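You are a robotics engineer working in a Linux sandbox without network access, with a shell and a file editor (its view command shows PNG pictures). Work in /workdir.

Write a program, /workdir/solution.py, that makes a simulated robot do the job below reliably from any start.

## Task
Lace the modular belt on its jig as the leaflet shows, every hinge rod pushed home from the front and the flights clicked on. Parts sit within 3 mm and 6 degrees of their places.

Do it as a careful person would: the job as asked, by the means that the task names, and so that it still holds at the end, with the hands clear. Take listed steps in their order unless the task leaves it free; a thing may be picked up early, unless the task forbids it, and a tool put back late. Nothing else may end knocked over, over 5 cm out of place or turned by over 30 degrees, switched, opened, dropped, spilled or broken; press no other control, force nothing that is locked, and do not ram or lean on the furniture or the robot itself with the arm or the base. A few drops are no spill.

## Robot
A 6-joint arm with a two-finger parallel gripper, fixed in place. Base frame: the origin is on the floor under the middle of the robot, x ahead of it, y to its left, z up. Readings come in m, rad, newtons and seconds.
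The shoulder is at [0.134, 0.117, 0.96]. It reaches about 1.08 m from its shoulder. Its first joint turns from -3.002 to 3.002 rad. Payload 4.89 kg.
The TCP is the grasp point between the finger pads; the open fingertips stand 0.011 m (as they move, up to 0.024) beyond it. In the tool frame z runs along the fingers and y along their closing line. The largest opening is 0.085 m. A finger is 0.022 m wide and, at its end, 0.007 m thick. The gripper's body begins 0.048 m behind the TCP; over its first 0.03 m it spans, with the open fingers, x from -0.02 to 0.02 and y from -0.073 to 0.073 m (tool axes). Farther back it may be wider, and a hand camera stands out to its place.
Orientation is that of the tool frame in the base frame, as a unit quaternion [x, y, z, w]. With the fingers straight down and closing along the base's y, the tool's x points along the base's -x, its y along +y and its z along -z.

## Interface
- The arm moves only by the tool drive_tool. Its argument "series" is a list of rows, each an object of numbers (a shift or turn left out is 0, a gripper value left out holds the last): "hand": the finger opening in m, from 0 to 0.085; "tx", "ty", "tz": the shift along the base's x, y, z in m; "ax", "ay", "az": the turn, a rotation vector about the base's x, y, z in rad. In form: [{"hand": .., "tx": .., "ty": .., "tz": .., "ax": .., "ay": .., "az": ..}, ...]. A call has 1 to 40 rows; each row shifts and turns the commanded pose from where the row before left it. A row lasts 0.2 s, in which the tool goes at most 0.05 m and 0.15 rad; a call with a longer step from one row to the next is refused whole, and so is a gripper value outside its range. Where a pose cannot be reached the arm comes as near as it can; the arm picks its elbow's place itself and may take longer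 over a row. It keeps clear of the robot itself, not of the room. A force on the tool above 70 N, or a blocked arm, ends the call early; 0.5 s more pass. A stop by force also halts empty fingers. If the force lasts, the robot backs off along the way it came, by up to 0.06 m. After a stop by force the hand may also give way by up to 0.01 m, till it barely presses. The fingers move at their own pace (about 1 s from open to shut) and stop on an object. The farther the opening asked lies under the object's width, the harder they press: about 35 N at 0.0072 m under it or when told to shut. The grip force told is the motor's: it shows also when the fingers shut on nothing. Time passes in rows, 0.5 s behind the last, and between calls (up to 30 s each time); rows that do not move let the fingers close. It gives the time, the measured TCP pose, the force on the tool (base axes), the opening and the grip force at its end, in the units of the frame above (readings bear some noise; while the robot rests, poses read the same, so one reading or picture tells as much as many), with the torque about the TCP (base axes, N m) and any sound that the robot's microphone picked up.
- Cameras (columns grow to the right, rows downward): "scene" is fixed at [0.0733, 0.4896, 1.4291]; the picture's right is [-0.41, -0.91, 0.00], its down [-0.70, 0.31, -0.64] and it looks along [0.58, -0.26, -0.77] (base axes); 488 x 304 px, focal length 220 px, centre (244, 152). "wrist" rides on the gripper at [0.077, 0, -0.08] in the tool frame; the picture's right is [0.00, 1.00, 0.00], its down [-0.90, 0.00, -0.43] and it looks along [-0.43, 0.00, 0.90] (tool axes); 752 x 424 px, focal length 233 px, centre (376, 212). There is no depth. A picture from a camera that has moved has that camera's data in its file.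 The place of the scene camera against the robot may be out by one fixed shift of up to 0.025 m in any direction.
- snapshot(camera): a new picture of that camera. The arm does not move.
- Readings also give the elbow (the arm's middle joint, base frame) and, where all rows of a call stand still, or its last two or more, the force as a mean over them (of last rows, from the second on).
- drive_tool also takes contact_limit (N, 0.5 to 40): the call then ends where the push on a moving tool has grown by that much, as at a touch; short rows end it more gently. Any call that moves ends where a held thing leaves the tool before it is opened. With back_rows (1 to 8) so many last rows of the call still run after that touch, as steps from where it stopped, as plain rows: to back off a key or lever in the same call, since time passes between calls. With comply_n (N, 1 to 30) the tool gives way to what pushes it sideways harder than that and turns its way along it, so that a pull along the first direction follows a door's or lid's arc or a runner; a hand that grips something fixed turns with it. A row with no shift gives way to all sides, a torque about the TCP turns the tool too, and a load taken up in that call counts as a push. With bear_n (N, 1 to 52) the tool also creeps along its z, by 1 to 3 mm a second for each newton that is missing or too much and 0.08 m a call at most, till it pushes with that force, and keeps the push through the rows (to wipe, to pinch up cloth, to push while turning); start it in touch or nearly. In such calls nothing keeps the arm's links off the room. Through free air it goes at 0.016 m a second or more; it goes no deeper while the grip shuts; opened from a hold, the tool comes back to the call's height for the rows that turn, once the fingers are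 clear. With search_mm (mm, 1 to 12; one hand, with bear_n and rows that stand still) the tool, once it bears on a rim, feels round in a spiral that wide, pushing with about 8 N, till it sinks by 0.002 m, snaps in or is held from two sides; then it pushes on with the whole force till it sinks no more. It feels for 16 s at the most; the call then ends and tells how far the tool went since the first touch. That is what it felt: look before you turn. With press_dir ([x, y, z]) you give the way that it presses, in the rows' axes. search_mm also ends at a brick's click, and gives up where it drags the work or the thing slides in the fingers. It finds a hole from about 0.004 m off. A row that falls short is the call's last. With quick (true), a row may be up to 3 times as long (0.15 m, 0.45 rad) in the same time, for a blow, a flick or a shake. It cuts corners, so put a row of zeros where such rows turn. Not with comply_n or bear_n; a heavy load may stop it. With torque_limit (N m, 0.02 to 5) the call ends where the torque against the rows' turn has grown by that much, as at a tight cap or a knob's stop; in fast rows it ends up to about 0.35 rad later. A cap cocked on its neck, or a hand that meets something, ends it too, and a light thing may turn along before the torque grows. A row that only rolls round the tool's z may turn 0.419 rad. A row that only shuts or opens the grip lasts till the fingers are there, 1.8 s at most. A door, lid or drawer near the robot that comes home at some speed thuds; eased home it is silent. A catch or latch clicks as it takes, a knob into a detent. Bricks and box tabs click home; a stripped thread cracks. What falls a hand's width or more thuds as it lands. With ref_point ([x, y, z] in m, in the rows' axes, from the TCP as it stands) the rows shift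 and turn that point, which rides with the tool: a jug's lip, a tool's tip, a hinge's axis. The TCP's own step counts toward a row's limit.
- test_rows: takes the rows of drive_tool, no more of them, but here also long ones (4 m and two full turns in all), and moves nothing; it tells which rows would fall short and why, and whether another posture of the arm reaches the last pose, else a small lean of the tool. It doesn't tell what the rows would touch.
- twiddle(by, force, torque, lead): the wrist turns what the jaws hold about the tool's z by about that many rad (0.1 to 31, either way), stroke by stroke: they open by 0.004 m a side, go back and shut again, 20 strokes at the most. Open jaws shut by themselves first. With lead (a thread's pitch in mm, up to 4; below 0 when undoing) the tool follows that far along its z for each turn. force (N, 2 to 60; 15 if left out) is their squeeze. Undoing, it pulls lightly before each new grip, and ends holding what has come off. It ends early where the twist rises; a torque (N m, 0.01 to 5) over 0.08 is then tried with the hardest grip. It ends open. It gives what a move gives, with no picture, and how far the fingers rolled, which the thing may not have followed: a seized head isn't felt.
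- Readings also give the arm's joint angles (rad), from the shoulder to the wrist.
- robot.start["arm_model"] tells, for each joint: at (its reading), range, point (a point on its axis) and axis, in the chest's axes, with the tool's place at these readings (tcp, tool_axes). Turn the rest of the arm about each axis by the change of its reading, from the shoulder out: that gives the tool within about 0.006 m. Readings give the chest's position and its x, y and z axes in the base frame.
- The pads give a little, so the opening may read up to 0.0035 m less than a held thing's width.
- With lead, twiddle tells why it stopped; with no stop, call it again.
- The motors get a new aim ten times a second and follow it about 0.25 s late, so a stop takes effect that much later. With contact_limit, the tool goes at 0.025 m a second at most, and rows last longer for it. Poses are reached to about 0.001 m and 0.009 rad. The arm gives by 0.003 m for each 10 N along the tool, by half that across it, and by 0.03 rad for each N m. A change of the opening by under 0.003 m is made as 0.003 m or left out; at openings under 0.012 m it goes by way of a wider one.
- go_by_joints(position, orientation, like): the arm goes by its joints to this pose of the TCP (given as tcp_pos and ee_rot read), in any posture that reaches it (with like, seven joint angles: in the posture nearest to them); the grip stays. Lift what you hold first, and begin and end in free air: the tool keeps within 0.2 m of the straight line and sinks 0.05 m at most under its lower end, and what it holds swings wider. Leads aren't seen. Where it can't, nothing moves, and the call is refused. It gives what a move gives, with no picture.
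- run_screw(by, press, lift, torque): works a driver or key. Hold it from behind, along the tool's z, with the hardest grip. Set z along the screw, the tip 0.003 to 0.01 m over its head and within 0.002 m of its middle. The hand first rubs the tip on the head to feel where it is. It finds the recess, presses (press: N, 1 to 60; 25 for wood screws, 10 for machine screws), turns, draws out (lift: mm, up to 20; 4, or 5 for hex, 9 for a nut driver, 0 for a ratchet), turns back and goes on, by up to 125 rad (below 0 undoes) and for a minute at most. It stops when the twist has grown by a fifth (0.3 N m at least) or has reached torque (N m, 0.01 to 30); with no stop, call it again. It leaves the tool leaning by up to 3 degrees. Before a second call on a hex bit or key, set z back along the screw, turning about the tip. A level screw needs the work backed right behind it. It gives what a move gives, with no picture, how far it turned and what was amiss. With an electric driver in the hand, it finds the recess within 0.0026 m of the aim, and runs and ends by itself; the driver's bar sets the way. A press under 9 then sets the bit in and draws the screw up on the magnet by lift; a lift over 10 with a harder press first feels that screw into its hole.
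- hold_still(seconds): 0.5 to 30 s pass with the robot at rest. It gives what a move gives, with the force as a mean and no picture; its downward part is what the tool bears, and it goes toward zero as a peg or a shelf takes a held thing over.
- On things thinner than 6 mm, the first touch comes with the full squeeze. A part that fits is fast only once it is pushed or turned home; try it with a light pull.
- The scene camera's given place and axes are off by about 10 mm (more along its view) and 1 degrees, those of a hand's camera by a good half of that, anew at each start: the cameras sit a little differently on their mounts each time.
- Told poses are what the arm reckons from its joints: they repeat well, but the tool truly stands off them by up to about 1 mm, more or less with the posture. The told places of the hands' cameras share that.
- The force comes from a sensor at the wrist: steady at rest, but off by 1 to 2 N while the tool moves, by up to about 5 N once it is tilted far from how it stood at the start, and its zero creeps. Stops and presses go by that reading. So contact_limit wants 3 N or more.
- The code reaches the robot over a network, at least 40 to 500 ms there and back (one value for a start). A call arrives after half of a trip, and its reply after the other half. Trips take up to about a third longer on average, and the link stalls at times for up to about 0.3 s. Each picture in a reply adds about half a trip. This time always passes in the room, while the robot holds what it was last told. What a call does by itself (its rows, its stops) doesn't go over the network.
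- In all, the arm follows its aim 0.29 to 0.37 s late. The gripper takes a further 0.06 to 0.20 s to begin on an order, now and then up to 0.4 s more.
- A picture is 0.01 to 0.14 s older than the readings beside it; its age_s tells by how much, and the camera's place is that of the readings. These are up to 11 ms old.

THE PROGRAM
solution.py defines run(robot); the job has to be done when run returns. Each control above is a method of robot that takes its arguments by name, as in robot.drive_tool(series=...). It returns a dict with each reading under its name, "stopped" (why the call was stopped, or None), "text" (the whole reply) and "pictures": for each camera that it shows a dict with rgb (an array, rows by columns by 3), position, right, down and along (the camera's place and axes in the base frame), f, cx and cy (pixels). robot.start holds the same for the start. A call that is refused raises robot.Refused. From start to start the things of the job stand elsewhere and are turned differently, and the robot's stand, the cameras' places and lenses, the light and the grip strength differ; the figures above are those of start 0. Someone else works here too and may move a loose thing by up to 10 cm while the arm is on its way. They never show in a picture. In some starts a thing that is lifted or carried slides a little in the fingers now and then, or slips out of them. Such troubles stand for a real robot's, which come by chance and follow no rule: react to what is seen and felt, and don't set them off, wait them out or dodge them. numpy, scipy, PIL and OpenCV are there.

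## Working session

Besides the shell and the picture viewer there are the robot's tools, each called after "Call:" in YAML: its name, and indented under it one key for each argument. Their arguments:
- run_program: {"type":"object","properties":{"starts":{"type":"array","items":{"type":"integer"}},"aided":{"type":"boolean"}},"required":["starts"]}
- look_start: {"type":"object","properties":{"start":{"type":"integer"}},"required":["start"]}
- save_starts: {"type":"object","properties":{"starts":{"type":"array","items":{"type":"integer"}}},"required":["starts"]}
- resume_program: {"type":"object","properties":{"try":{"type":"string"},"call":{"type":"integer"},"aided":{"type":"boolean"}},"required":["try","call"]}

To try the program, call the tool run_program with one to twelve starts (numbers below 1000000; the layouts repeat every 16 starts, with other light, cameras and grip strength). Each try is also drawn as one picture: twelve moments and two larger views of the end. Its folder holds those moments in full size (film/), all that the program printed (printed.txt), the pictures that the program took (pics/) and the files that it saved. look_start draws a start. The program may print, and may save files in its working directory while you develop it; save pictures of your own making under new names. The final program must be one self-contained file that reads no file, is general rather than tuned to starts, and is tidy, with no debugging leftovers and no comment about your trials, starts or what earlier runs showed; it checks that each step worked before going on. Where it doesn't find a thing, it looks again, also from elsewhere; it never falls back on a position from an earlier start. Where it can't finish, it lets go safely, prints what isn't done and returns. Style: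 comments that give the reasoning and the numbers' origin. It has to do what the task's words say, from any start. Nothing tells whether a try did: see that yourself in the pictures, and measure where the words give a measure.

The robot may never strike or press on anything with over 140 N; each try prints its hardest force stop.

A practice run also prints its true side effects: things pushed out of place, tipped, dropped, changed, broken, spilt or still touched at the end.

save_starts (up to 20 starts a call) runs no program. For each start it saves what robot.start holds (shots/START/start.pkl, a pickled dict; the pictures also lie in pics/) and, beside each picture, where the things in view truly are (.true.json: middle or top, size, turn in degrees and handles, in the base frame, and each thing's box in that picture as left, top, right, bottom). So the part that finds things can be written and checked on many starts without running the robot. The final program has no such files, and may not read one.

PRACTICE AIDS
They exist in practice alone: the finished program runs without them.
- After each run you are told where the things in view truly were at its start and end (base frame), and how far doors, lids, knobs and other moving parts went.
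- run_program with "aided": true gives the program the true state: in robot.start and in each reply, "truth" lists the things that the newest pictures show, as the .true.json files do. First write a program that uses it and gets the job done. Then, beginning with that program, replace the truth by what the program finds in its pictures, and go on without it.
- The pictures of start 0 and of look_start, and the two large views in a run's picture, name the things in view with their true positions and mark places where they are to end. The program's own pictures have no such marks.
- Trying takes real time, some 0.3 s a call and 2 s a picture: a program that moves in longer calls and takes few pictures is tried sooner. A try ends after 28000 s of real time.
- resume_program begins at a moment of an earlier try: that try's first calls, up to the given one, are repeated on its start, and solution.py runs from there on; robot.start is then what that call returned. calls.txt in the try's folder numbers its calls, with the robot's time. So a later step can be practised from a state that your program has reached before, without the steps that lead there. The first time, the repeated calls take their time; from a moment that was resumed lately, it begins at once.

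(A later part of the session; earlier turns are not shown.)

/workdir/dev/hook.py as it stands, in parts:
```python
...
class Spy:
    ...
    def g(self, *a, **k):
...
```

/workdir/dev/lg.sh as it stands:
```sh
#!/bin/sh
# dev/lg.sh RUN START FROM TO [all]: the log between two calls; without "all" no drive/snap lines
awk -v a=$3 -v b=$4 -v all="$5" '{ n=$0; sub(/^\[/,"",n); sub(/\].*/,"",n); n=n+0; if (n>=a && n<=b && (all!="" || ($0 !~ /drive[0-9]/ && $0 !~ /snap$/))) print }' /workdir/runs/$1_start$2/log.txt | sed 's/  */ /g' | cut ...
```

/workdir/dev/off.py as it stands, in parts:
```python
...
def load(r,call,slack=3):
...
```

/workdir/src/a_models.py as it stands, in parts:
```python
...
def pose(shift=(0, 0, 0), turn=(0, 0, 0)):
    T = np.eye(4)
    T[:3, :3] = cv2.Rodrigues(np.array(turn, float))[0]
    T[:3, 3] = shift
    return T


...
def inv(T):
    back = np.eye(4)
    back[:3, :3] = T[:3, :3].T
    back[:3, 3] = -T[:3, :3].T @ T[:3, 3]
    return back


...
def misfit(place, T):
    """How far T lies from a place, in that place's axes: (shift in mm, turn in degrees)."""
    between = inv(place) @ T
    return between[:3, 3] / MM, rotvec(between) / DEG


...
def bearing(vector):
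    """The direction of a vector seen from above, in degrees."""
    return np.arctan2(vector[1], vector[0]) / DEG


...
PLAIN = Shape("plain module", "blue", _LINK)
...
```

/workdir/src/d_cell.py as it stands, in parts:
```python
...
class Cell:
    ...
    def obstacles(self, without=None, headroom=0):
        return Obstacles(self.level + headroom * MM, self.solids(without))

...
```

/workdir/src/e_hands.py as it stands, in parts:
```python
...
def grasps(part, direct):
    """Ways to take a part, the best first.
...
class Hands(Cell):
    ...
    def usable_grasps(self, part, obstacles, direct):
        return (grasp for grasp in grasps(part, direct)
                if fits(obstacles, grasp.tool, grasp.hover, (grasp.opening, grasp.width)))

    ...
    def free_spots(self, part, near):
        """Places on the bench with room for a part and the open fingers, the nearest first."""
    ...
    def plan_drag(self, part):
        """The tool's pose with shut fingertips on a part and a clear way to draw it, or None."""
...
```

```bash
cd /workdir; cat > /tmp/p1.py <<'E'
import sys,time; sys.path.insert(0,'/workdir/dev')
from off import *
job,v=load('/workdir/runs/021_start46',176)
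part=[p for p in job.loose if p.shape is PLAIN][0]
print(job.jig[:3,3], part.pose)
ob=job.obstacles(without=part)
gs=grasps(part,False); print(len(gs))
us=list(job.usable_grasps(part,ob,False)); print('usable',len(us))
from collections import Counter
def desc(g):
    L=inv(job.jig)@g.tool
    return (int(g.width*1e3),round(bearing(L[:,2])),round(np.degrees(np.arccos(-L[2,2]))))
print(Counter(desc(g) for g in gs))
print(Counter(desc(g) for g in us))
spots=job.free_spots(part,part.middle); print([misfit(job.jig,pose(s))[0][:2].round() .tolist() for s in spots[:12]])
print(job.plan_drag(part))
E
python3 /tmp/p1.py; dev/lg.sh 021 37 0 800 | grep -v 'flight q\|rod q\|leaflet\|take_stock\|free_hand\|restock\|seated\|held:\|let_go\|check_belt\|clear_jig\|in fit_part' | sed -n '30,400p' | cut -c1-150 | head -150
```

```text
[0.44 0.44 0.76] [[ 0.65 -0.76  0.01  0.31]
 [-0.76 -0.65 -0.01  0.44]
 [ 0.01 -0.   -1.    0.75]
 [ 0.    0.    0.    1.  ]]
464
usable 288
Counter({(56, 13, 0): 48, (56, -5, 13): 32, (56, 175, 13): 32, (56, -5, 25): 32, (56, 175, 25): 32, (56, -5, 34): 32, (56, 175, 34): 32, (54, 13, 0): 32, (56, 175, 40): 16, (56, -5, 40): 16, (56, -5, 42): 16, (56, 175, 42): 16, (56, -5, 50): 16, (56, 175, 50): 16, (54, -95, 13): 16, (54, 85, 13): 16, (56, -5, 64): 16, (56, 175, 64): 16, (56, -5, 70): 16, (56, 175, 70): 16})
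Counter({(56, 13, 0): 48, (56, -5, 13): 32, (56, 175, 13): 32, (56, -5, 25): 32, (56, 175, 25): 32, (56, 175, 34): 32, (54, 13, 0): 16, (56, -5, 34): 16, (56, 175, 40): 12, (56, 175, 42): 12, (56, 175, 50): 8, (54, -95, 13): 8, (54, 85, 13): 8})
[[-240.0, -100.0], [-240.0, -60.0], [-280.0, -60.0], [-280.0, -20.0], [-240.0, 60.0], [-280.0, 20.0], [-80.0, 140.0], [-120.0, 140.0], [-320.0, -20.0], [-40.0, 140.0], [-280.0, 60.0], [-240.0, 100.0]]
None
[88] > make_room plain module q=1.00 at [-67.3 55. -6.8] yaw 14.8 tilt 156
[88] > pick plain module q=0.88 at [-69.3 140.5 -16.6] yaw -19.0 tilt 1
[90] > inspect plain module q=0.88 at [-69.3 140.5 -16.6] yaw -19.0 tilt 1
[91] plain module q=0.91 at [-69.4 140.6 -16.6] yaw -19.1 tilt 1 err [-1.31 -0.5 1.39] yaw -0.1 tilt 0
[94] > put_down
[98] > pick plain module q=1.00 at [-67.3 55. -6.8] yaw 14.8 tilt 156
[98] !! Trouble in pick : there is no room to take a plain module
[98] !! Trouble in move_away : there is no room to take a plain module
[98] PRINT Looking again: there is no room to take a plain module.
[100] > study plain module [-67.3 55. -6.8]
[106] studied: 0.78 plain module q=1.00 at [-67.3 54.9 -6.8] yaw 14.9 tilt 156 err [-0.41 -0.69 0.26] yaw -175.1 tilt 157
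[136] plain module q=1.00 at [-67.3 54.9 -6.8] yaw 14.9 tilt 156
[136] plain module q=0.92 at [ -83.7 -117.2 -17.6] yaw 41.8 tilt 0
[136] plain module q=0.86 at [-319.2 149.3 -17.4] yaw -80.4 tilt 1
[136] plain module q=0.85 at [ 41.5 179.2 -17.1] yaw -44.8 tilt 1
[136] studded module q=0.95 at [ 18.7 -103.2 -14.2] yaw -198.4 tilt 1
[136] studded module q=0.92 at [-308.8 -36.7 -14.4] yaw -4.4 tilt 0
[136] studded module q=0.91 at [-444.1 -2.2 -14.4] yaw 84.6 tilt 0
[136] > move_away plain module q=1.00 at [-67.3 54.9 -6.8] yaw 14.9 tilt 156
[136] > make_room plain module q=1.00 at [-67.3 54.9 -6.8] yaw 14.9 tilt 156
[136] > drag plain module q=1.00 at [-67.3 54.9 -6.8] yaw 14.9 tilt 156
[143] > inspect plain module q=1.00 at [-139.7 108.4 -6.8] yaw 14.9 tilt 156
[144] !! Trouble in inspect : a plain module is no longer where it was
[144] !! Trouble in drag : a plain module is no longer where it was
[144] !! Trouble in make_room : a plain module is no longer where it was
[144] !! Trouble in move_away : a plain module is no longer where it was
[144] PRINT Looking again: a plain module is no longer where it was.
[145] > study plain module [-139.7 108.4 -6.8]
[151] studied: 0.79 plain module q=1.00 at [-114.3 102.7 -16.9] yaw 23.8 tilt 179 err [-0.91 0.35 1.18] yaw 179.8 tilt 180
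[165] plain module q=1.00 at [-114.3 102.7 -16.9] yaw 23.8 tilt 179
[165] plain module q=0.92 at [ -83.8 -117.1 -17.6] yaw 41.7 tilt 0
[165] plain module q=0.85 at [ 41.2 179.3 -17. ] yaw -44.7 tilt 1
[165] plain module q=0.85 at [-319.2 149.1 -17.2] yaw -80.4 tilt 1
[165] studded module q=0.95 at [ 18.7 -103.2 -14.1] yaw -198.5 tilt 1
[165] studded module q=0.89 at [-309. -36.2 -14.7] yaw -4.5 tilt 0
[165] studded module q=0.88 at [-444.6 -2.4 -14.7] yaw 84.7 tilt 0
[165] > fit_part 0
[165] > pick plain module q=0.92 at [ -83.8 -117.1 -17.6] yaw 41.7 tilt 0
[167] > inspect plain module q=0.92 at [ -83.8 -117.1 -17.6] yaw 41.7 tilt 0
[168] plain module q=0.92 at [ -83.9 -117.4 -17. ] yaw 41.9 tilt 1 err [-0.86 -0.9 1.01] yaw -0.1 tilt 0
[171] > lay_module 0
[180] > fit_part 1
[180] > pick studded module q=0.95 at [ 18.7 -103.2 -14.1] yaw -198.5 tilt 1
[182] > inspect studded module q=0.95 at [ 18.7 -103.2 -14.1] yaw -198.5 tilt 1
[183] studded module q=0.94 at [ 18.2 -103.5 -14. ] yaw -198.3 tilt 1 err [-0.73 -0.19 1.01] yaw -0.3 tilt 0
[187] > lay_module 1
[188] INJECT drop of studded module at [-79. 0.8 31.9]
[190] !! Trouble in lay_module : a part was let go for practice
[190] PRINT Looking again: a part was let go for practice.
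[192] > study studded module [-81.6 -1.4 41.7]
[199] studied: 0.76 studded module q=1.00 at [-80.5 0.4 9.1] yaw -44.7 tilt 1 err [-1.23 0.09 0.12] yaw 0.3 tilt 0
[213] plain module q=1.00 at [-114.3 102.7 -16.9] yaw 23.8 tilt 179
[213] plain module q=0.86 at [ 41.2 179.5 -17. ] yaw -44.8 tilt 1
[213] plain module q=0.84 at [-319.4 149. -17.3] yaw -80.9 tilt 0
[213] studded module q=1.00 at [-80.5 0.4 9.1] yaw -44.7 tilt 1
[213] studded module q=0.87 at [-444.6 -2.5 -14.7] yaw 84.8 tilt 0
[213] studded module q=0.84 at [-308.9 -36.5 -14.7] yaw -4.3 tilt 0
[217] > fit_part 2
[217] > pick plain module q=0.86 at [ 41.2 179.5 -17. ] yaw -44.8 tilt 1
[219] > inspect plain module q=0.86 at [ 41.2 179.5 -17. ] yaw -44.8 tilt 1
[220] plain module q=0.91 at [ 41.1 179.5 -16.5] yaw -44.9 tilt 1 err [-0.65 -0.11 1.43] yaw 0.1 tilt 0
[223] > lay_module 2
[230] > fit_part 3
[230] > pick studded module q=0.84 at [-308.9 -36.5 -14.7] yaw -4.3 tilt 0
[232] > inspect studded module q=0.84 at [-308.9 -36.5 -14.7] yaw -4.3 tilt 0
[233] studded module q=0.93 at [-308.5 -37.1 -14.1] yaw -4.2 tilt 1 err [-0.12 -0.46 1.06] yaw -0.2 tilt 0
[236] > lay_module 3
[245] > fit_part 4
[245] > pick plain module q=0.84 at [-319.4 149. -17.3] yaw -80.9 tilt 0
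[247] > inspect plain module q=0.84 at [-319.4 149. -17.3] yaw -80.9 tilt 0
[248] plain module q=0.88 at [-318.8 149.1 -16.4] yaw -80.8 tilt 1 err [-0.86 -0.41 1.79] yaw -0.8 tilt 0
[252] > lay_module 4
[253] INJECT drop of plain module at [-49.8 37.1 31.9]
[255] !! Trouble in lay_module : a part was let go for practice
[255] PRINT Looking again: a part was let go for practice.
[257] > study plain module [-30.9 37.3 38.8]
[263] studied: 0.75 plain module q=1.00 at [-43. 41.1 4. ] yaw -51.7 tilt 65 err [-0.92 0.36 1.06] yaw -0.7 tilt 65
[277] plain module q=1.00 at [-114.3 102.7 -16.9] yaw 23.8 tilt 179
[277] plain module q=1.00 at [-43. 41.1 4. ] yaw -51.7 tilt 65
[277] studded module q=0.87 at [-444.4 -2.7 -14.7] yaw 84.9 tilt 0
[277] > move_away plain module q=1.00 at [-43. 41.1 4. ] yaw -51.7 tilt 65
[277] > pick plain module q=1.00 at [-43. 41.1 4. ] yaw -51.7 tilt 65
[283] > put_down
[292] > fit_part 4
[292] > pick plain module q=1.00 at [ 40. 180. -17.] yaw -44.9 tilt 0
[294] > inspect plain module q=1.00 at [ 40. 180. -17.] yaw -44.9 tilt 0
[295] plain module q=0.91 at [ 39.5 181.3 -16.6] yaw -44.7 tilt 1 err [-0.46 0.32 1.33] yaw 0.3 tilt 0
[299] > lay_module 4
[308] > fit_part 5
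[308] > pick studded module q=0.87 at [-444.4 -2.7 -14.7] yaw 84.9 tilt 0
[310] > inspect studded module q=0.87 at [-444.4 -2.7 -14.7] yaw 84.9 tilt 0
[311] !! Trouble in inspect : a studded module is no longer where it was
[311] !! Trouble in pick : a studded module is no longer where it was
[311] PRINT Looking again: a studded module is no longer where it was.
[313] > study studded module [-444.4 -2.7 -14.7]
[320] studied: 0.85 studded module q=1.00 at [-495. 14.5 -14.8] yaw 84.6 tilt 0 err [-0.68 -0.15 0.47] yaw -0.4 tilt 0
[328] plain module q=1.00 at [-114.3 102.7 -16.9] yaw 23.8 tilt 179
[328] studded module q=1.00 at [-495. 14.5 -14.8] yaw 84.6 tilt 0
[332] > fit_part 5
[332] > pick studded module q=1.00 at [-495. 14.5 -14.8] yaw 84.6 tilt 0
[337] > lay_module 5
[338] INJECT drop of studded module at [80.3 0.2 32.1]
[340] !! Trouble in lay_module : a part was let go for practice
[340] PRINT Looking again: a part was let go for practice.
[342] > study studded module [79.5 -0.1 41.8]
[349] studied: 0.68 studded module q=1.00 at [79.7 0.1 8.8] yaw -44.6 tilt 1 err [-1.01 -0.33 -0.2 ] yaw 0.4 tilt 0
[357] plain module q=1.00 at [-114.3 102.7 -16.9] yaw 23.8 tilt 179
[357] studded module q=1.00 at [79.7 0.1 8.8] yaw -44.6 tilt 1
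[361] > fit_part 6
[361] > make_room plain module q=1.00 at [-114.3 102.7 -16.9] yaw 23.8 tilt 179
[361] > drag plain module q=1.00 at [-114.3 102.7 -16.9] yaw 23.8 tilt 179
[368] > inspect plain module q=1.00 at [-26.1 120.4 -16.8] yaw 23.8 tilt 179
[369] plain module q=0.88 at [-28.9 120.4 -17.6] yaw 23.6 tilt 179 err [0.1 0.5 0.43] yaw 179.6 tilt 180
[369] > make_room plain module q=0.88 at [-28.9 120.4 -17.6] yaw 23.6 tilt 179
[369] > drag plain module q=0.88 at [-28.9 120.4 -17.6] yaw 23.6 tilt 179
[370] > inspect plain module q=0.88 at [-28.9 120.4 -17.6] yaw 23.6 tilt 179
[371] plain module q=0.88 at [-28.8 120. -17.3] yaw 23.8 tilt 178 err [-0.11 0.19 0.68] yaw 179.8 tilt 180
[378] > inspect plain module q=0.88 at [ 60.9 128. -17.3] yaw 23.8 tilt 178
[379] plain module q=0.90 at [ 58.6 128.1 -17.3] yaw 24.1 tilt 177 err [-0.52 0.2 0.69] yaw -179.9 tilt 180
[379] > make_room plain module q=0.90 at [ 58.6 128.1 -17.3] yaw 24.1 tilt 177
[379] > drag plain module q=0.90 at [ 58.6 128.1 -17.3] yaw 24.1 tilt 177
[380] > inspect plain module q=0.90 at [ 58.6 128.1 -17.3] yaw 24.1 tilt 177
[381] plain module q=0.89 at [ 58.6 128. -17.2] yaw 24.0 tilt 177 err [-0.59 0.07 0.77] yaw -180.0 tilt 180
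[388] > inspect plain module q=0.89 at [-31.3 129.8 -17.3] yaw 24.0 tilt 177
[389] plain module q=0.88 at [-29.1 129.6 -17.4] yaw 23.9 tilt 177 err [-0.57 0.2 0.59] yaw 179.9 tilt 180
[389] > make_room plain module q=0.88 at [-29.1 129.6 -17.4] yaw 23.9 tilt 177
[389] > drag plain module q=0.88 at [-29.1 129.6 -17.4] yaw 23.9 tilt 177
[390] > inspect plain module q=0.88 at [-29.1 129.6 -17.4] yaw 23.9 tilt 177
[391] plain module q=0.91 at [-29.3 130.1 -17.8] yaw 24.2 tilt 177 err [-0.4 0.67 0.18] yaw -179.8 tilt 180
[398] > inspect plain module q=0.91 at [ 60.3 138. -17.8] yaw 24.2 tilt 177
[399] plain module q=0.92 at [ 57.7 138.6 -17.7] yaw 24.0 tilt 177 err [-0.74 0.22 0.31] yaw -179.0 tilt 180
[399] > make_room plain module q=0.92 at [ 57.7 138.6 -17.7] yaw 24.0 tilt 177
[399] > drag plain module q=0.92 at [ 57.7 138.6 -17.7] yaw 24.0 tilt 177
[400] > inspect plain module q=0.92 at [ 57.7 138.6 -17.7] yaw 24.0 tilt 177
[401] plain module q=0.90 at [ 57.7 138.5 -17.5] yaw 23.8 tilt 177 err [-0.8 0.19 0.45] yaw -179.2 tilt 180
[408] > inspect plain module q=0.90 at [-32.3 140.3 -17.6] yaw 23.8 tilt 177
[409] plain module q=0.89 at [-29.5 139.8 -17.3] yaw 23.6 tilt 177 err [-0.63 -0.27 0.68] yaw -179.4 tilt 180
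[409] > make_room plain module q=0.89 at [-29.5 139.8 -17.3] yaw 23.6 tilt 177
[409] > drag plain module q=0.89 at [-29.5 139.8 -17.3] yaw 23.6 tilt 177
[410] > inspect plain module q=0.89 at [-29.5 139.8 -17.3] yaw 23.6 tilt 177
[411] plain module q=0.90 at [-29.9 139.9 -17.2] yaw 23.7 tilt 177 err [-0.87 -0.01 0.85] yaw -179.3 tilt 180
[417] > inspect plain module q=0.90 at [ 59.8 147.7 -17.1] yaw 23.7 tilt 177
[418] plain module q=0.89 at [ 57.2 148. -17.6] yaw 23.7 tilt 177 err [-0.5 0.2 0.4] yaw -179.3 tilt 180
[418] > make_room plain module q=0.89 at [ 57.2 148. -17.6] yaw 23.7 tilt 177
[418] > drag plain module q=0.89 at [ 57.2 148. -17.6] yaw 23.7 tilt 177
[419] > inspect plain module q=0.89 at [ 57.2 148. -17.6] yaw 23.7 tilt 177
[420] plain module q=0.90 at [ 57.3 148.2 -17.5] yaw 23.7 tilt 177 err [-0.29 0.27 0.5 ] yaw -179.3 tilt 180
[426] > inspect plain module q=0.90 at [-32.7 149.8 -17.5] yaw 23.7 tilt 177
[427] plain module q=0.88 at [-29.9 150.6 -17.3] yaw 23.7 tilt 177 err [-0.24 -0.38 0.71] yaw -179.3 tilt 180
[427] > make_room plain module q=0.88 at [-29.9 150.6 -17.3] yaw 23.7 tilt 177
```

```bash
cd /workdir; grep -n 'PRINT Looking' runs/021_start*/log.txt | grep -v 'for practice\|start46\|start37' | sed 's/runs.021_//; s/.log.txt:[0-9]*:/ /; s/PRINT Looking again: //'
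```

```text
start32 [66] a plain module is no longer where it was.
start32 [499] a studded module has come out of its place.
start32 [607] no studded module is to be seen.
start33 [55] a part slipped out of the fingers.
start33 [97] a plain module is no longer where it was.
start33 [129] a part slipped out of the fingers.
start33 [177] a part slipped out of the fingers.
start33 [498] a studded module has come out of its place.
start33 [608] the fingers did not close on the studded module as they should.
start33 [693] a part slipped out of the fingers.
start34 [173] a plain module is no longer where it was.
start44 [39] the fingers did not close on the plain module as they should.
start44 [450] a studded module has come out of its place.
start44 [555] no studded module is to be seen.
start45 [489] a studded module has come out of its place.
start45 [578] a studded module lies where the fingers cannot get at it.
start47 [181] a part slipped out of the fingers.
start47 [209] there is no room to take a studded module.
start47 [239] a part slipped out of the fingers.
```

```bash
cd /workdir; F='flight q\|rod q\|leaflet\|take_stock\|free_hand\|restock\|held:\|let_go\|clear_jig\|in fit_part'; dev/lg.sh 021 32 470 680 | grep -v "$F" | cut -c1-150; echo; dev/lg.sh 021 45 470 610 | grep -v "$F" | cut -c1-150
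```

```text
[476] > click_flight 14
[477] INJECT drop of flight at [-0.6 0.4 39.2]
[479] !! Trouble in click_flight : a part was let go for practice
[479] PRINT Looking again: a part was let go for practice.
[481] > study flight [ 1.1 -0.7 57.6]
[495] > check_belt
[499] seated 3 None
[499] seated 3 None
[499] seated 10 [ 1.26 -1.19 -0.13]
[499] !! Trouble in check_belt : a studded module has come out of its place
[499] PRINT Looking again: a studded module has come out of its place.
[499] > study studded module [-0. 0. 9.7]
[506] studied: 0.21 NOTHING
[540] > study studded module [ -0. 0. -24.]
[546] studied: 0.1 NOTHING
[546] > study studded module [-130. 0. -24.]
[552] studied: 0.03 NOTHING
[552] > study studded module [130. 0. -24.]
[559] studied: 0.05 NOTHING
[559] > study studded module [ 187.9 -126.1 -5.2]
[566] studied: 0.01 NOTHING
[566] > study studded module [ 287.7 -147.1 -5.1]
[573] studied: 0.06 NOTHING
[579] > put_down
[589] > put_down
[598] > put_down
[602] > check_belt
[607] > fit_part 3
[607] PRINT Looking again: no studded module is to be seen.
[641] > study studded module [ -0. 0. -24.]
[648] studied: 0.78 studded module q=1.00 at [ 0.1 -0.3 8.8] yaw -45.9 tilt 0 err [-0.52 0.45 -0.24] yaw 0.1 tilt 0
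[648] > check_belt
[652] > fit_part 9
[658] > push_rod 9
[668] > fit_part 10
[674] > push_rod 10

[470] !! Trouble in click_flight : a part was let go for practice
[470] PRINT Looking again: a part was let go for practice.
[472] > study flight [-1. 1.4 57.1]
[485] > check_belt
[489] seated 3 None
[489] seated 3 None
[489] !! Trouble in check_belt : a studded module has come out of its place
[489] PRINT Looking again: a studded module has come out of its place.
[489] > study studded module [ 0. -0. 9.7]
[495] studied: 0.1 NOTHING
[529] > study studded module [ 0. 0. -24.]
[535] studied: 0.25 NOTHING
[535] > study studded module [-130. -0. -24.]
[542] studied: 0.04 NOTHING
[542] > study studded module [130. -0. -24.]
[548] studied: 0.6 studded module q=1.00 at [198. -41.2 -1.8] yaw -103.7 tilt 92 err [ 53.17 -113.36 -10.93] yaw -57.7 tilt 0
[553] > put_down
[565] > put_down
[574] > put_down
[578] > move_away studded module q=1.00 at [198. -41.2 -1.8] yaw -103.7 tilt 92
[578] > make_room studded module q=1.00 at [198. -41.2 -1.8] yaw -103.7 tilt 92
[578] !! Trouble in make_room : a studded module lies where the fingers cannot get at it
[578] !! Trouble in move_away : a studded module lies where the fingers cannot get at it
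[578] PRINT Looking again: a studded module lies where the fingers cannot get at it.
[580] > study studded module [198. -41.2 -1.8]
[586] studied: 0.02 NOTHING
```

```bash
cd /workdir; F='flight q\|rod q\|leaflet\|take_stock\|free_hand\|restock\|let_go\|clear_jig\|in fit_part'; dev/lg.sh 021 44 28 50 all | grep -v "$F" | cut -c1-170; echo; dev/lg.sh 021 47 172 260 | grep -v "$F" | cut -c1-150; echo;  dev/lg.sh 021 33 540 620 | grep -v "$F" | cut -c1-150
```

```text
[28] snap
[29] drive10 t=62.9 p=[-268.9 171.9 137.9] F=[ 0.4 -0.3 0. ] w=85.2/0.1 
[30] snap
[31] drive11 t=66.8 p=[-290. -27.1 137.2] F=[ 0.1 0.4 -0.5] w=85.2/0.1 
[32] snap
[32] plain module q=0.90 at [-56. 89.5 -17.3] yaw -8.5 tilt 1
[32] plain module q=0.89 at [-214. 73.1 -16.7] yaw -212.6 tilt 1
[32] plain module q=0.89 at [-160.3 168.8 -17.5] yaw 48.4 tilt 0
[32] plain module q=0.82 at [-341.2 146.1 -17.1] yaw -125.3 tilt 1
[32] studded module q=0.89 at [-261.5 229.2 -14.4] yaw 32.8 tilt 0
[32] studded module q=0.88 at [-290.7 -37.7 -14.5] yaw -109.6 tilt 1
[32] studded module q=0.86 at [-381.1 10.6 -14.6] yaw -199.4 tilt 0
[32] > check_belt
[32] > fit_part 0
[32] > pick plain module q=0.90 at [-56. 89.5 -17.3] yaw -8.5 tilt 1
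[33] drive15 t=71.5 p=[-56.7 90.2 41.2] F=[ 0.1 -0.2 -0.1] w=85.2/0.1 
[34] drive3 t=73.1 p=[-56.7 90.2 41.2] F=[-0.1 0. -0. ] w=72.4/0.0 
[34] > inspect plain module q=0.90 at [-56. 89.5 -17.3] yaw -8.5 tilt 1
[35] snap
[35] plain module q=0.90 at [-56.5 89.4 -16.4] yaw -8.4 tilt 2 err [0.03 0.27 1.88] yaw -0.4 tilt 0
[36] drive11 {'contact_limit': 5} t=76.5 p=[-55.7 89.3 -2.6] F=[-0.1 -0.2 0.3] w=72.4/0.1 
[37] drive3 t=78.3 p=[-55.7 89.2 -2.6] F=[-0.6 0.1 0.2] w=47.3/0.0 
[38] drive3 t=80.1 p=[-55.7 89.2 -2.6] F=[-0.2 0.1 0.5] w=72.4/0.0 
[39] drive5 t=82.0 p=[-55.6 88.9 40.5] F=[ 0.7 0.4 -0.5] w=72.4/0.1 
[39] !! Trouble in pick : the fingers did not close on the plain module as they should
[39] PRINT Looking again: the fingers did not close on the plain module as they should.
[40] drive5 t=83.8 p=[-55.6 88.9 83.3] F=[ 0.6 -0.4 -0.9] w=72.4/0.1 
[41] drive3 t=85.6 p=[-55.7 89. 83.2] F=[ 0.6 -0.1 -0.7] w=85.2/0.0 
[41] > study plain module [-56.5 89.4 -16.4]
[42] drive15 t=89.5 p=[-58.9 99.1 86.4] F=[ 0.5 -0.6 0.6] w=85.2/0.1 
[43] snap
[44] drive23 t=95.3 p=[-63.6 84. 85.7] F=[ 0.8 -0.5 0.2] w=85.2/0.1 
[45] snap
[46] drive39 t=104.3 p=[-45.2 86.6 85.4] F=[-0.8 1.2 -1.8] w=85.2/0.2 
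[47] snap
[47] studied: 0.85 plain module q=1.00 at [-83.3 176.9 -17.4] yaw -10.2 tilt 1 err [-0.1 0.13 1.02] yaw -0.2 tilt 0
[48] drive26 t=115.5 p=[ -1.3 -90.9 219.7] F=[0.2 0.6 1.8] w=85.2/0.0 
[49] snap
[50] drive13 t=119.4 p=[ 0.1 -27.7 138.2] F=[ 0.4 -0.1 0. ] w=85.2/0.1 

[174] > fit_part 5
[174] > pick studded module q=1.00 at [ 40. 140. -14.3] yaw -44.8 tilt 0
[176] > inspect studded module q=1.00 at [ 40. 140. -14.3] yaw -44.8 tilt 0
[177] studded module q=0.92 at [ 40.1 140.1 -13.5] yaw -45.3 tilt 1 err [-0.11 0.23 1.55] yaw -0.3 tilt 0
[180] > lay_module 5
[181] !! Trouble in lay_module : a part slipped out of the fingers
[181] PRINT Looking again: a part slipped out of the fingers.
[183] > study studded module [79.6 1.1 42.3]
[189] studied: 0.7 studded module q=1.00 at [ 23.7 53.6 -14. ] yaw 39.2 tilt 164 err [-0.72 0.39 0.98] yaw -179.8 tilt 165
[201] plain module q=0.89 at [-351.9 141.7 -16.8] yaw -146.9 tilt 0
[201] studded module q=1.00 at [ 23.7 53.6 -14. ] yaw 39.2 tilt 164
[201] > move_away studded module q=1.00 at [ 23.7 53.6 -14. ] yaw 39.2 tilt 164
[201] > make_room studded module q=1.00 at [ 23.7 53.6 -14. ] yaw 39.2 tilt 164
[201] > drag studded module q=1.00 at [ 23.7 53.6 -14. ] yaw 39.2 tilt 164
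[208] > inspect studded module q=1.00 at [-41.5 115.7 -14. ] yaw 39.2 tilt 164
[209] studded module q=0.87 at [-38.1 117.9 -16.1] yaw 42.4 tilt 180 err [ 0.71 1.55 -1.12] yaw -179.6 tilt 180
[209] > pick studded module q=0.87 at [-38.1 117.9 -16.1] yaw 42.4 tilt 180
[209] !! Trouble in pick : there is no room to take a studded module
[209] !! Trouble in move_away : there is no room to take a studded module
[209] PRINT Looking again: there is no room to take a studded module.
[210] > study studded module [-38.1 117.9 -16.1]
[217] studied: 0.9 studded module q=1.00 at [-37.9 116.8 -13.9] yaw 42.3 tilt 180 err [0.1 0.62 1.04] yaw -179.7 tilt 180
[229] plain module q=0.89 at [-352.1 141.9 -16.8] yaw -146.8 tilt 0
[229] studded module q=1.00 at [-37.9 116.8 -13.9] yaw 42.3 tilt 180
[229] > check_belt
[233] > fit_part 5
[233] > pick studded module q=1.00 at [-37.9 116.8 -13.9] yaw 42.3 tilt 180
[238] > put_down
[239] !! Trouble in put_down : a part slipped out of the fingers
[239] PRINT Looking again: a part slipped out of the fingers.
[241] > study studded module [-39.2 139.3 65.2]
[247] studied: 0.75 studded module q=1.00 at [-40.8 187.3 -14.1] yaw -80.2 tilt 180 err [-0.39 0.7 0.88] yaw 179.8 tilt 180
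[259] plain module q=0.89 at [-352.2 141.9 -16.8] yaw -146.7 tilt 1
[259] studded module q=1.00 at [-40.8 187.3 -14.1] yaw -80.2 tilt 180
[259] > check_belt

[544] studied: 0.15 NOTHING
[544] > study studded module [-130. 0. -24.]
[551] studied: 0.01 NOTHING
[551] > study studded module [130. 0. -24.]
[557] studied: 0.19 NOTHING
[557] > study studded module [281.8 -95.8 -4.7]
[563] studied: 0.03 NOTHING
[563] > study studded module [313.8 -84.2 -4.7]
[569] studied: 0.5 studded module q=1.00 at [249.8 -57.5 -3.2] yaw 64.7 tilt 85 err [ 79. -161.36 -13.02] yaw 108.7 tilt 0
[574] > put_down
[584] > put_down
[593] > put_down
[597] > check_belt
[602] > fit_part 5
[602] > pick studded module q=1.00 at [249.8 -57.5 -3.2] yaw 64.7 tilt 85
[608] !! Trouble in pick : the fingers did not close on the studded module as they should
[608] PRINT Looking again: the fingers did not close on the studded module as they should.
[610] > study studded module [249.8 -57.5 -3.2]
[616] studied: 0.01 NOTHING
```

```bash
cd /workdir; grep -n 'RESTS' src/*.py dev/hook.py dev/t2.py dev/t6.py; cat dev/t2.py dev/t6.py
```

```text
src/a_models.py:175:RESTS = {shape: [shape.resting(attitude) for attitude in attitudes] for shape, attitudes in (
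src/b_vision.py:299:        body = view.cover(placed(shape, pose(spot) @ RESTS[shape][0]))
src/b_vision.py:304:        rests = FLIGHT_LIES if shape is FLIGHT else RESTS[shape][:1]
src/d_cell.py:205:        shapes = [shape for shape in RESTS if self.missing(shape)]
src/d_cell.py:298:        for shape, spot in itertools.product(RESTS, hideouts):
src/e_hands.py:160:        for rest, grasp in itertools.product(RESTS[part.shape][:1 if part.upright else 3], usable):
src/e_hands.py:288:                              for rest in RESTS[held.shape] for most in (3.5, 12))
src/f_job.py:216:        lacking = [f"{job.missing(shape)} x {shape.name}" for shape in RESTS if job.missing(shape)]
dev/hook.py:7:SHAPES = {s.name: s for s in RESTS}
dev/t2.py:13:        sh=NAMES[t['name']]; rest=CRADLED_ROD if sh is ROD else RESTS[sh][t['tilt']>20]
dev/t2.py:31:            tool,end=first_found(job.landing(held,g.width+0.012,r,spots,job.obstacles()) for r in RESTS[sh])
# offline: can every part of every layout be planned for?
exec(open('/workdir/dev/off.py').read())
import time
JIGS={0:(0.510,0.438),1:(.363,.506),2:(.511,.569),4:(.468,.397),5:(.51,.514),6:(.429,.512),7:(.469,.619),8:(.431,.587),9:(.29,.502),10:(.44,.577),12:(.435,.51),13:(.473,.467),14:(.436,.44),15:(.507,.444)}
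for s,j in JIGS.items():
    job=Job.__new__(Job); job.jig=pose([*j,0.764])@turn(z=-45); job.leaflet=job.jig@shift(20,255,-24)@SHEET_LEAN
    job.belt=set(); job.cradles=[]; job.loose=[]; job.held=None; job.shunned=[]
    th=[]
    for c in ('scene','wrist'):
        for t in json.load(open(f'/workdir/shots/{s}/pics/000_{c}.true.json'))['things']:
            if t['name'] in NAMES and not any(o['name']==t['name'] and o['centre']==t['centre'] for o in th): th.append(t)
    for t in th:
        sh=NAMES[t['name']]; rest=CRADLED_ROD if sh is ROD else RESTS[sh][t['tilt']>20]
        job.loose.append(Part(sh,pose([*t['centre'][:2],0.74])@turn(z=t['yaw'])@rest))
    job.cradles=[p.pose for p in job.loose if p.shape is ROD]
    job.ground=[*apply(job.jig,PLATE.corners),*apply(job.leaflet,grid((-212,212),[0],[0]))]+[p.middle for p in job.loose]
    out=[]; t0=time.time()
    for i,(sh,_) in enumerate(BELT):
        for k in range(4):
            parts=[p for p in job.loose if p.shape is sh]
            if not parts: break
            part=min(parts,key=lambda part:(not job.direct_grasp(part,job.obstacles(part)),np.linalg.norm(part.middle-job.place(i)[:3,3])))
            g,d=job.plan_grasp(part)
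            if g is None: out.append(f'{i}:FAIL r={np.hypot(*(part.middle-SHOULDER)[:2]):.3f}'); job.loose.remove(part); break
            job.loose.remove(part); held=Part(sh,inv(g.tool)@part.pose)
            tilt=np.arcsin(g.tool[2,0])/DEG
            if d:
                if g.opening<0.07 and sh is not ROD or g.tool[2,3]>0.766 and sh is not ROD: out.append(f'{i}:o{g.opening*1e3:.0f}z{(g.tool[2,3]-.74)*1e3:.0f}')
                break
            spots=job.free_spots(None,g.tool[:3,3])
            tool,end=first_found(job.landing(held,g.width+0.012,r,spots,job.obstacles()) for r in RESTS[sh])
            out.append(f'{i}:[r{np.hypot(*(part.middle-SHOULDER)[:2]):.2f} t{-tilt:.0f} w{g.width*1e3:.0f} ->t{-np.arcsin(tool[2,0])/DEG:.0f} up{end[2,2]:.0f} {(apply(inv(job.jig),end[:3,3])[:2]*1e3).round()}]')
            job.loose.append(Part(sh,end))
        job.belt.add(i)
    print(s,f'{time.time()-t0:.1f}s',' '.join(out),flush=True)
# replay all study() calls of some runs offline: python3 dev/t6.py 017_start3 ...
import sys,re; sys.path.insert(0,'/workdir/dev')
from off import *
import time
def studies(run):
    L=open(run+'/log.txt').read().split('\n'); out=[]
    for i,l in enumerate(L):
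        m=re.match(r'\[(\d+)\]\s*> study (.*?) \[(.*)\]',l)
        if m:
            calls=[]
            for k in L[i+1:]:
                if 'studied:' in k or 'Trouble' in k: break
                if k.endswith('snap'): calls.append(int(k[1:k.index(']')]))
            out.append((SHAPES[m[2]],[float(a) for a in m[3].split()],calls,k))
    return out
def replay(run,shape,xy,calls):
    views=[]
    for c in calls:
        job,v=load(run,c); views.append(v)
    job.views=lambda *a:views
    n=len(job.loose); res={}
    global find_stray
    import off
    f0=off.find_stray
    def spy(sights,*a):
        res['sights']=sights; res['r']=f0(sights,*a); return res['r']
    off.find_stray=spy
    try: part=job.study(shape,apply(job.jig,np.array(xy)*MM))
    finally: off.find_stray=f0
    return job,views,res,part
def truth_near(job,views,shape,spot):
    th=[t for v in views if v.truth for t in (v.truth['things'] if isinstance(v.truth,dict) else v.truth) if NAMES.get(t['name']) is shape]
    known=[apply(T,s.middle) for s,T in job.solids() if s is shape]
    th=[t for t in th if np.abs((np.array(t['centre'])-spot)[:2]).max()<0.1]
    return th,known
if __name__=='__main__':
    ims=[];labels=[]
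    for a in sys.argv[1:]:
        name,_,sel=a.partition(':'); run='/workdir/runs/'+name
        for k,(shape,xy,calls,line) in enumerate(studies(run)):
            if sel and str(calls[0] if calls else -1) not in sel.split(','): continue
            if len(calls)<2: continue
            t=time.time(); job,views,res,part=replay(run,shape,xy,calls)
            th,known=truth_near(job,views,shape,apply(job.jig,np.array(xy)*MM))
            th={tuple(t['centre']):t for t in th if all(np.linalg.norm(np.array(t['centre'])-q)>0.008 for q in known)}
            r=res.get('r')
            txt=f"{name} {calls} {shape.name} {xy[:2]} {time.time()-t:.0f}s merit {r and round(float(r[0]),2)}"
            if part: txt+=f" FOUND {(apply(inv(job.jig),part.middle)*1e3).round(0)} tilt {np.arccos(np.clip(part.pose[2,2],-1,1))/DEG:.0f}"
            for t in th.values(): txt+=f" | true {(apply(inv(job.jig),t['centre'])*1e3).round(0)} tilt {t.get('tilt')}"
            print(txt,flush=True)
            if sel:
                for v,m in res['sights']:
                    c=v.pixels(part.middle if part else apply(job.jig,np.array(xy)*MM)).astype(int); c=np.clip(c,[120,100],[752-120,424-100])
                    ims.append(draw(v,[(shape,part.pose if part else r[1])] if r else [],(c[0]-120,c[1]-100,c[0]+120,c[1]+100),2,m)); labels.append(f"{name[4:]} {calls[0]}")
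                while len(ims)%3: ims.append(ims[-1]*0); labels.append('')
    if ims: save(ims,3,labels=labels)
```

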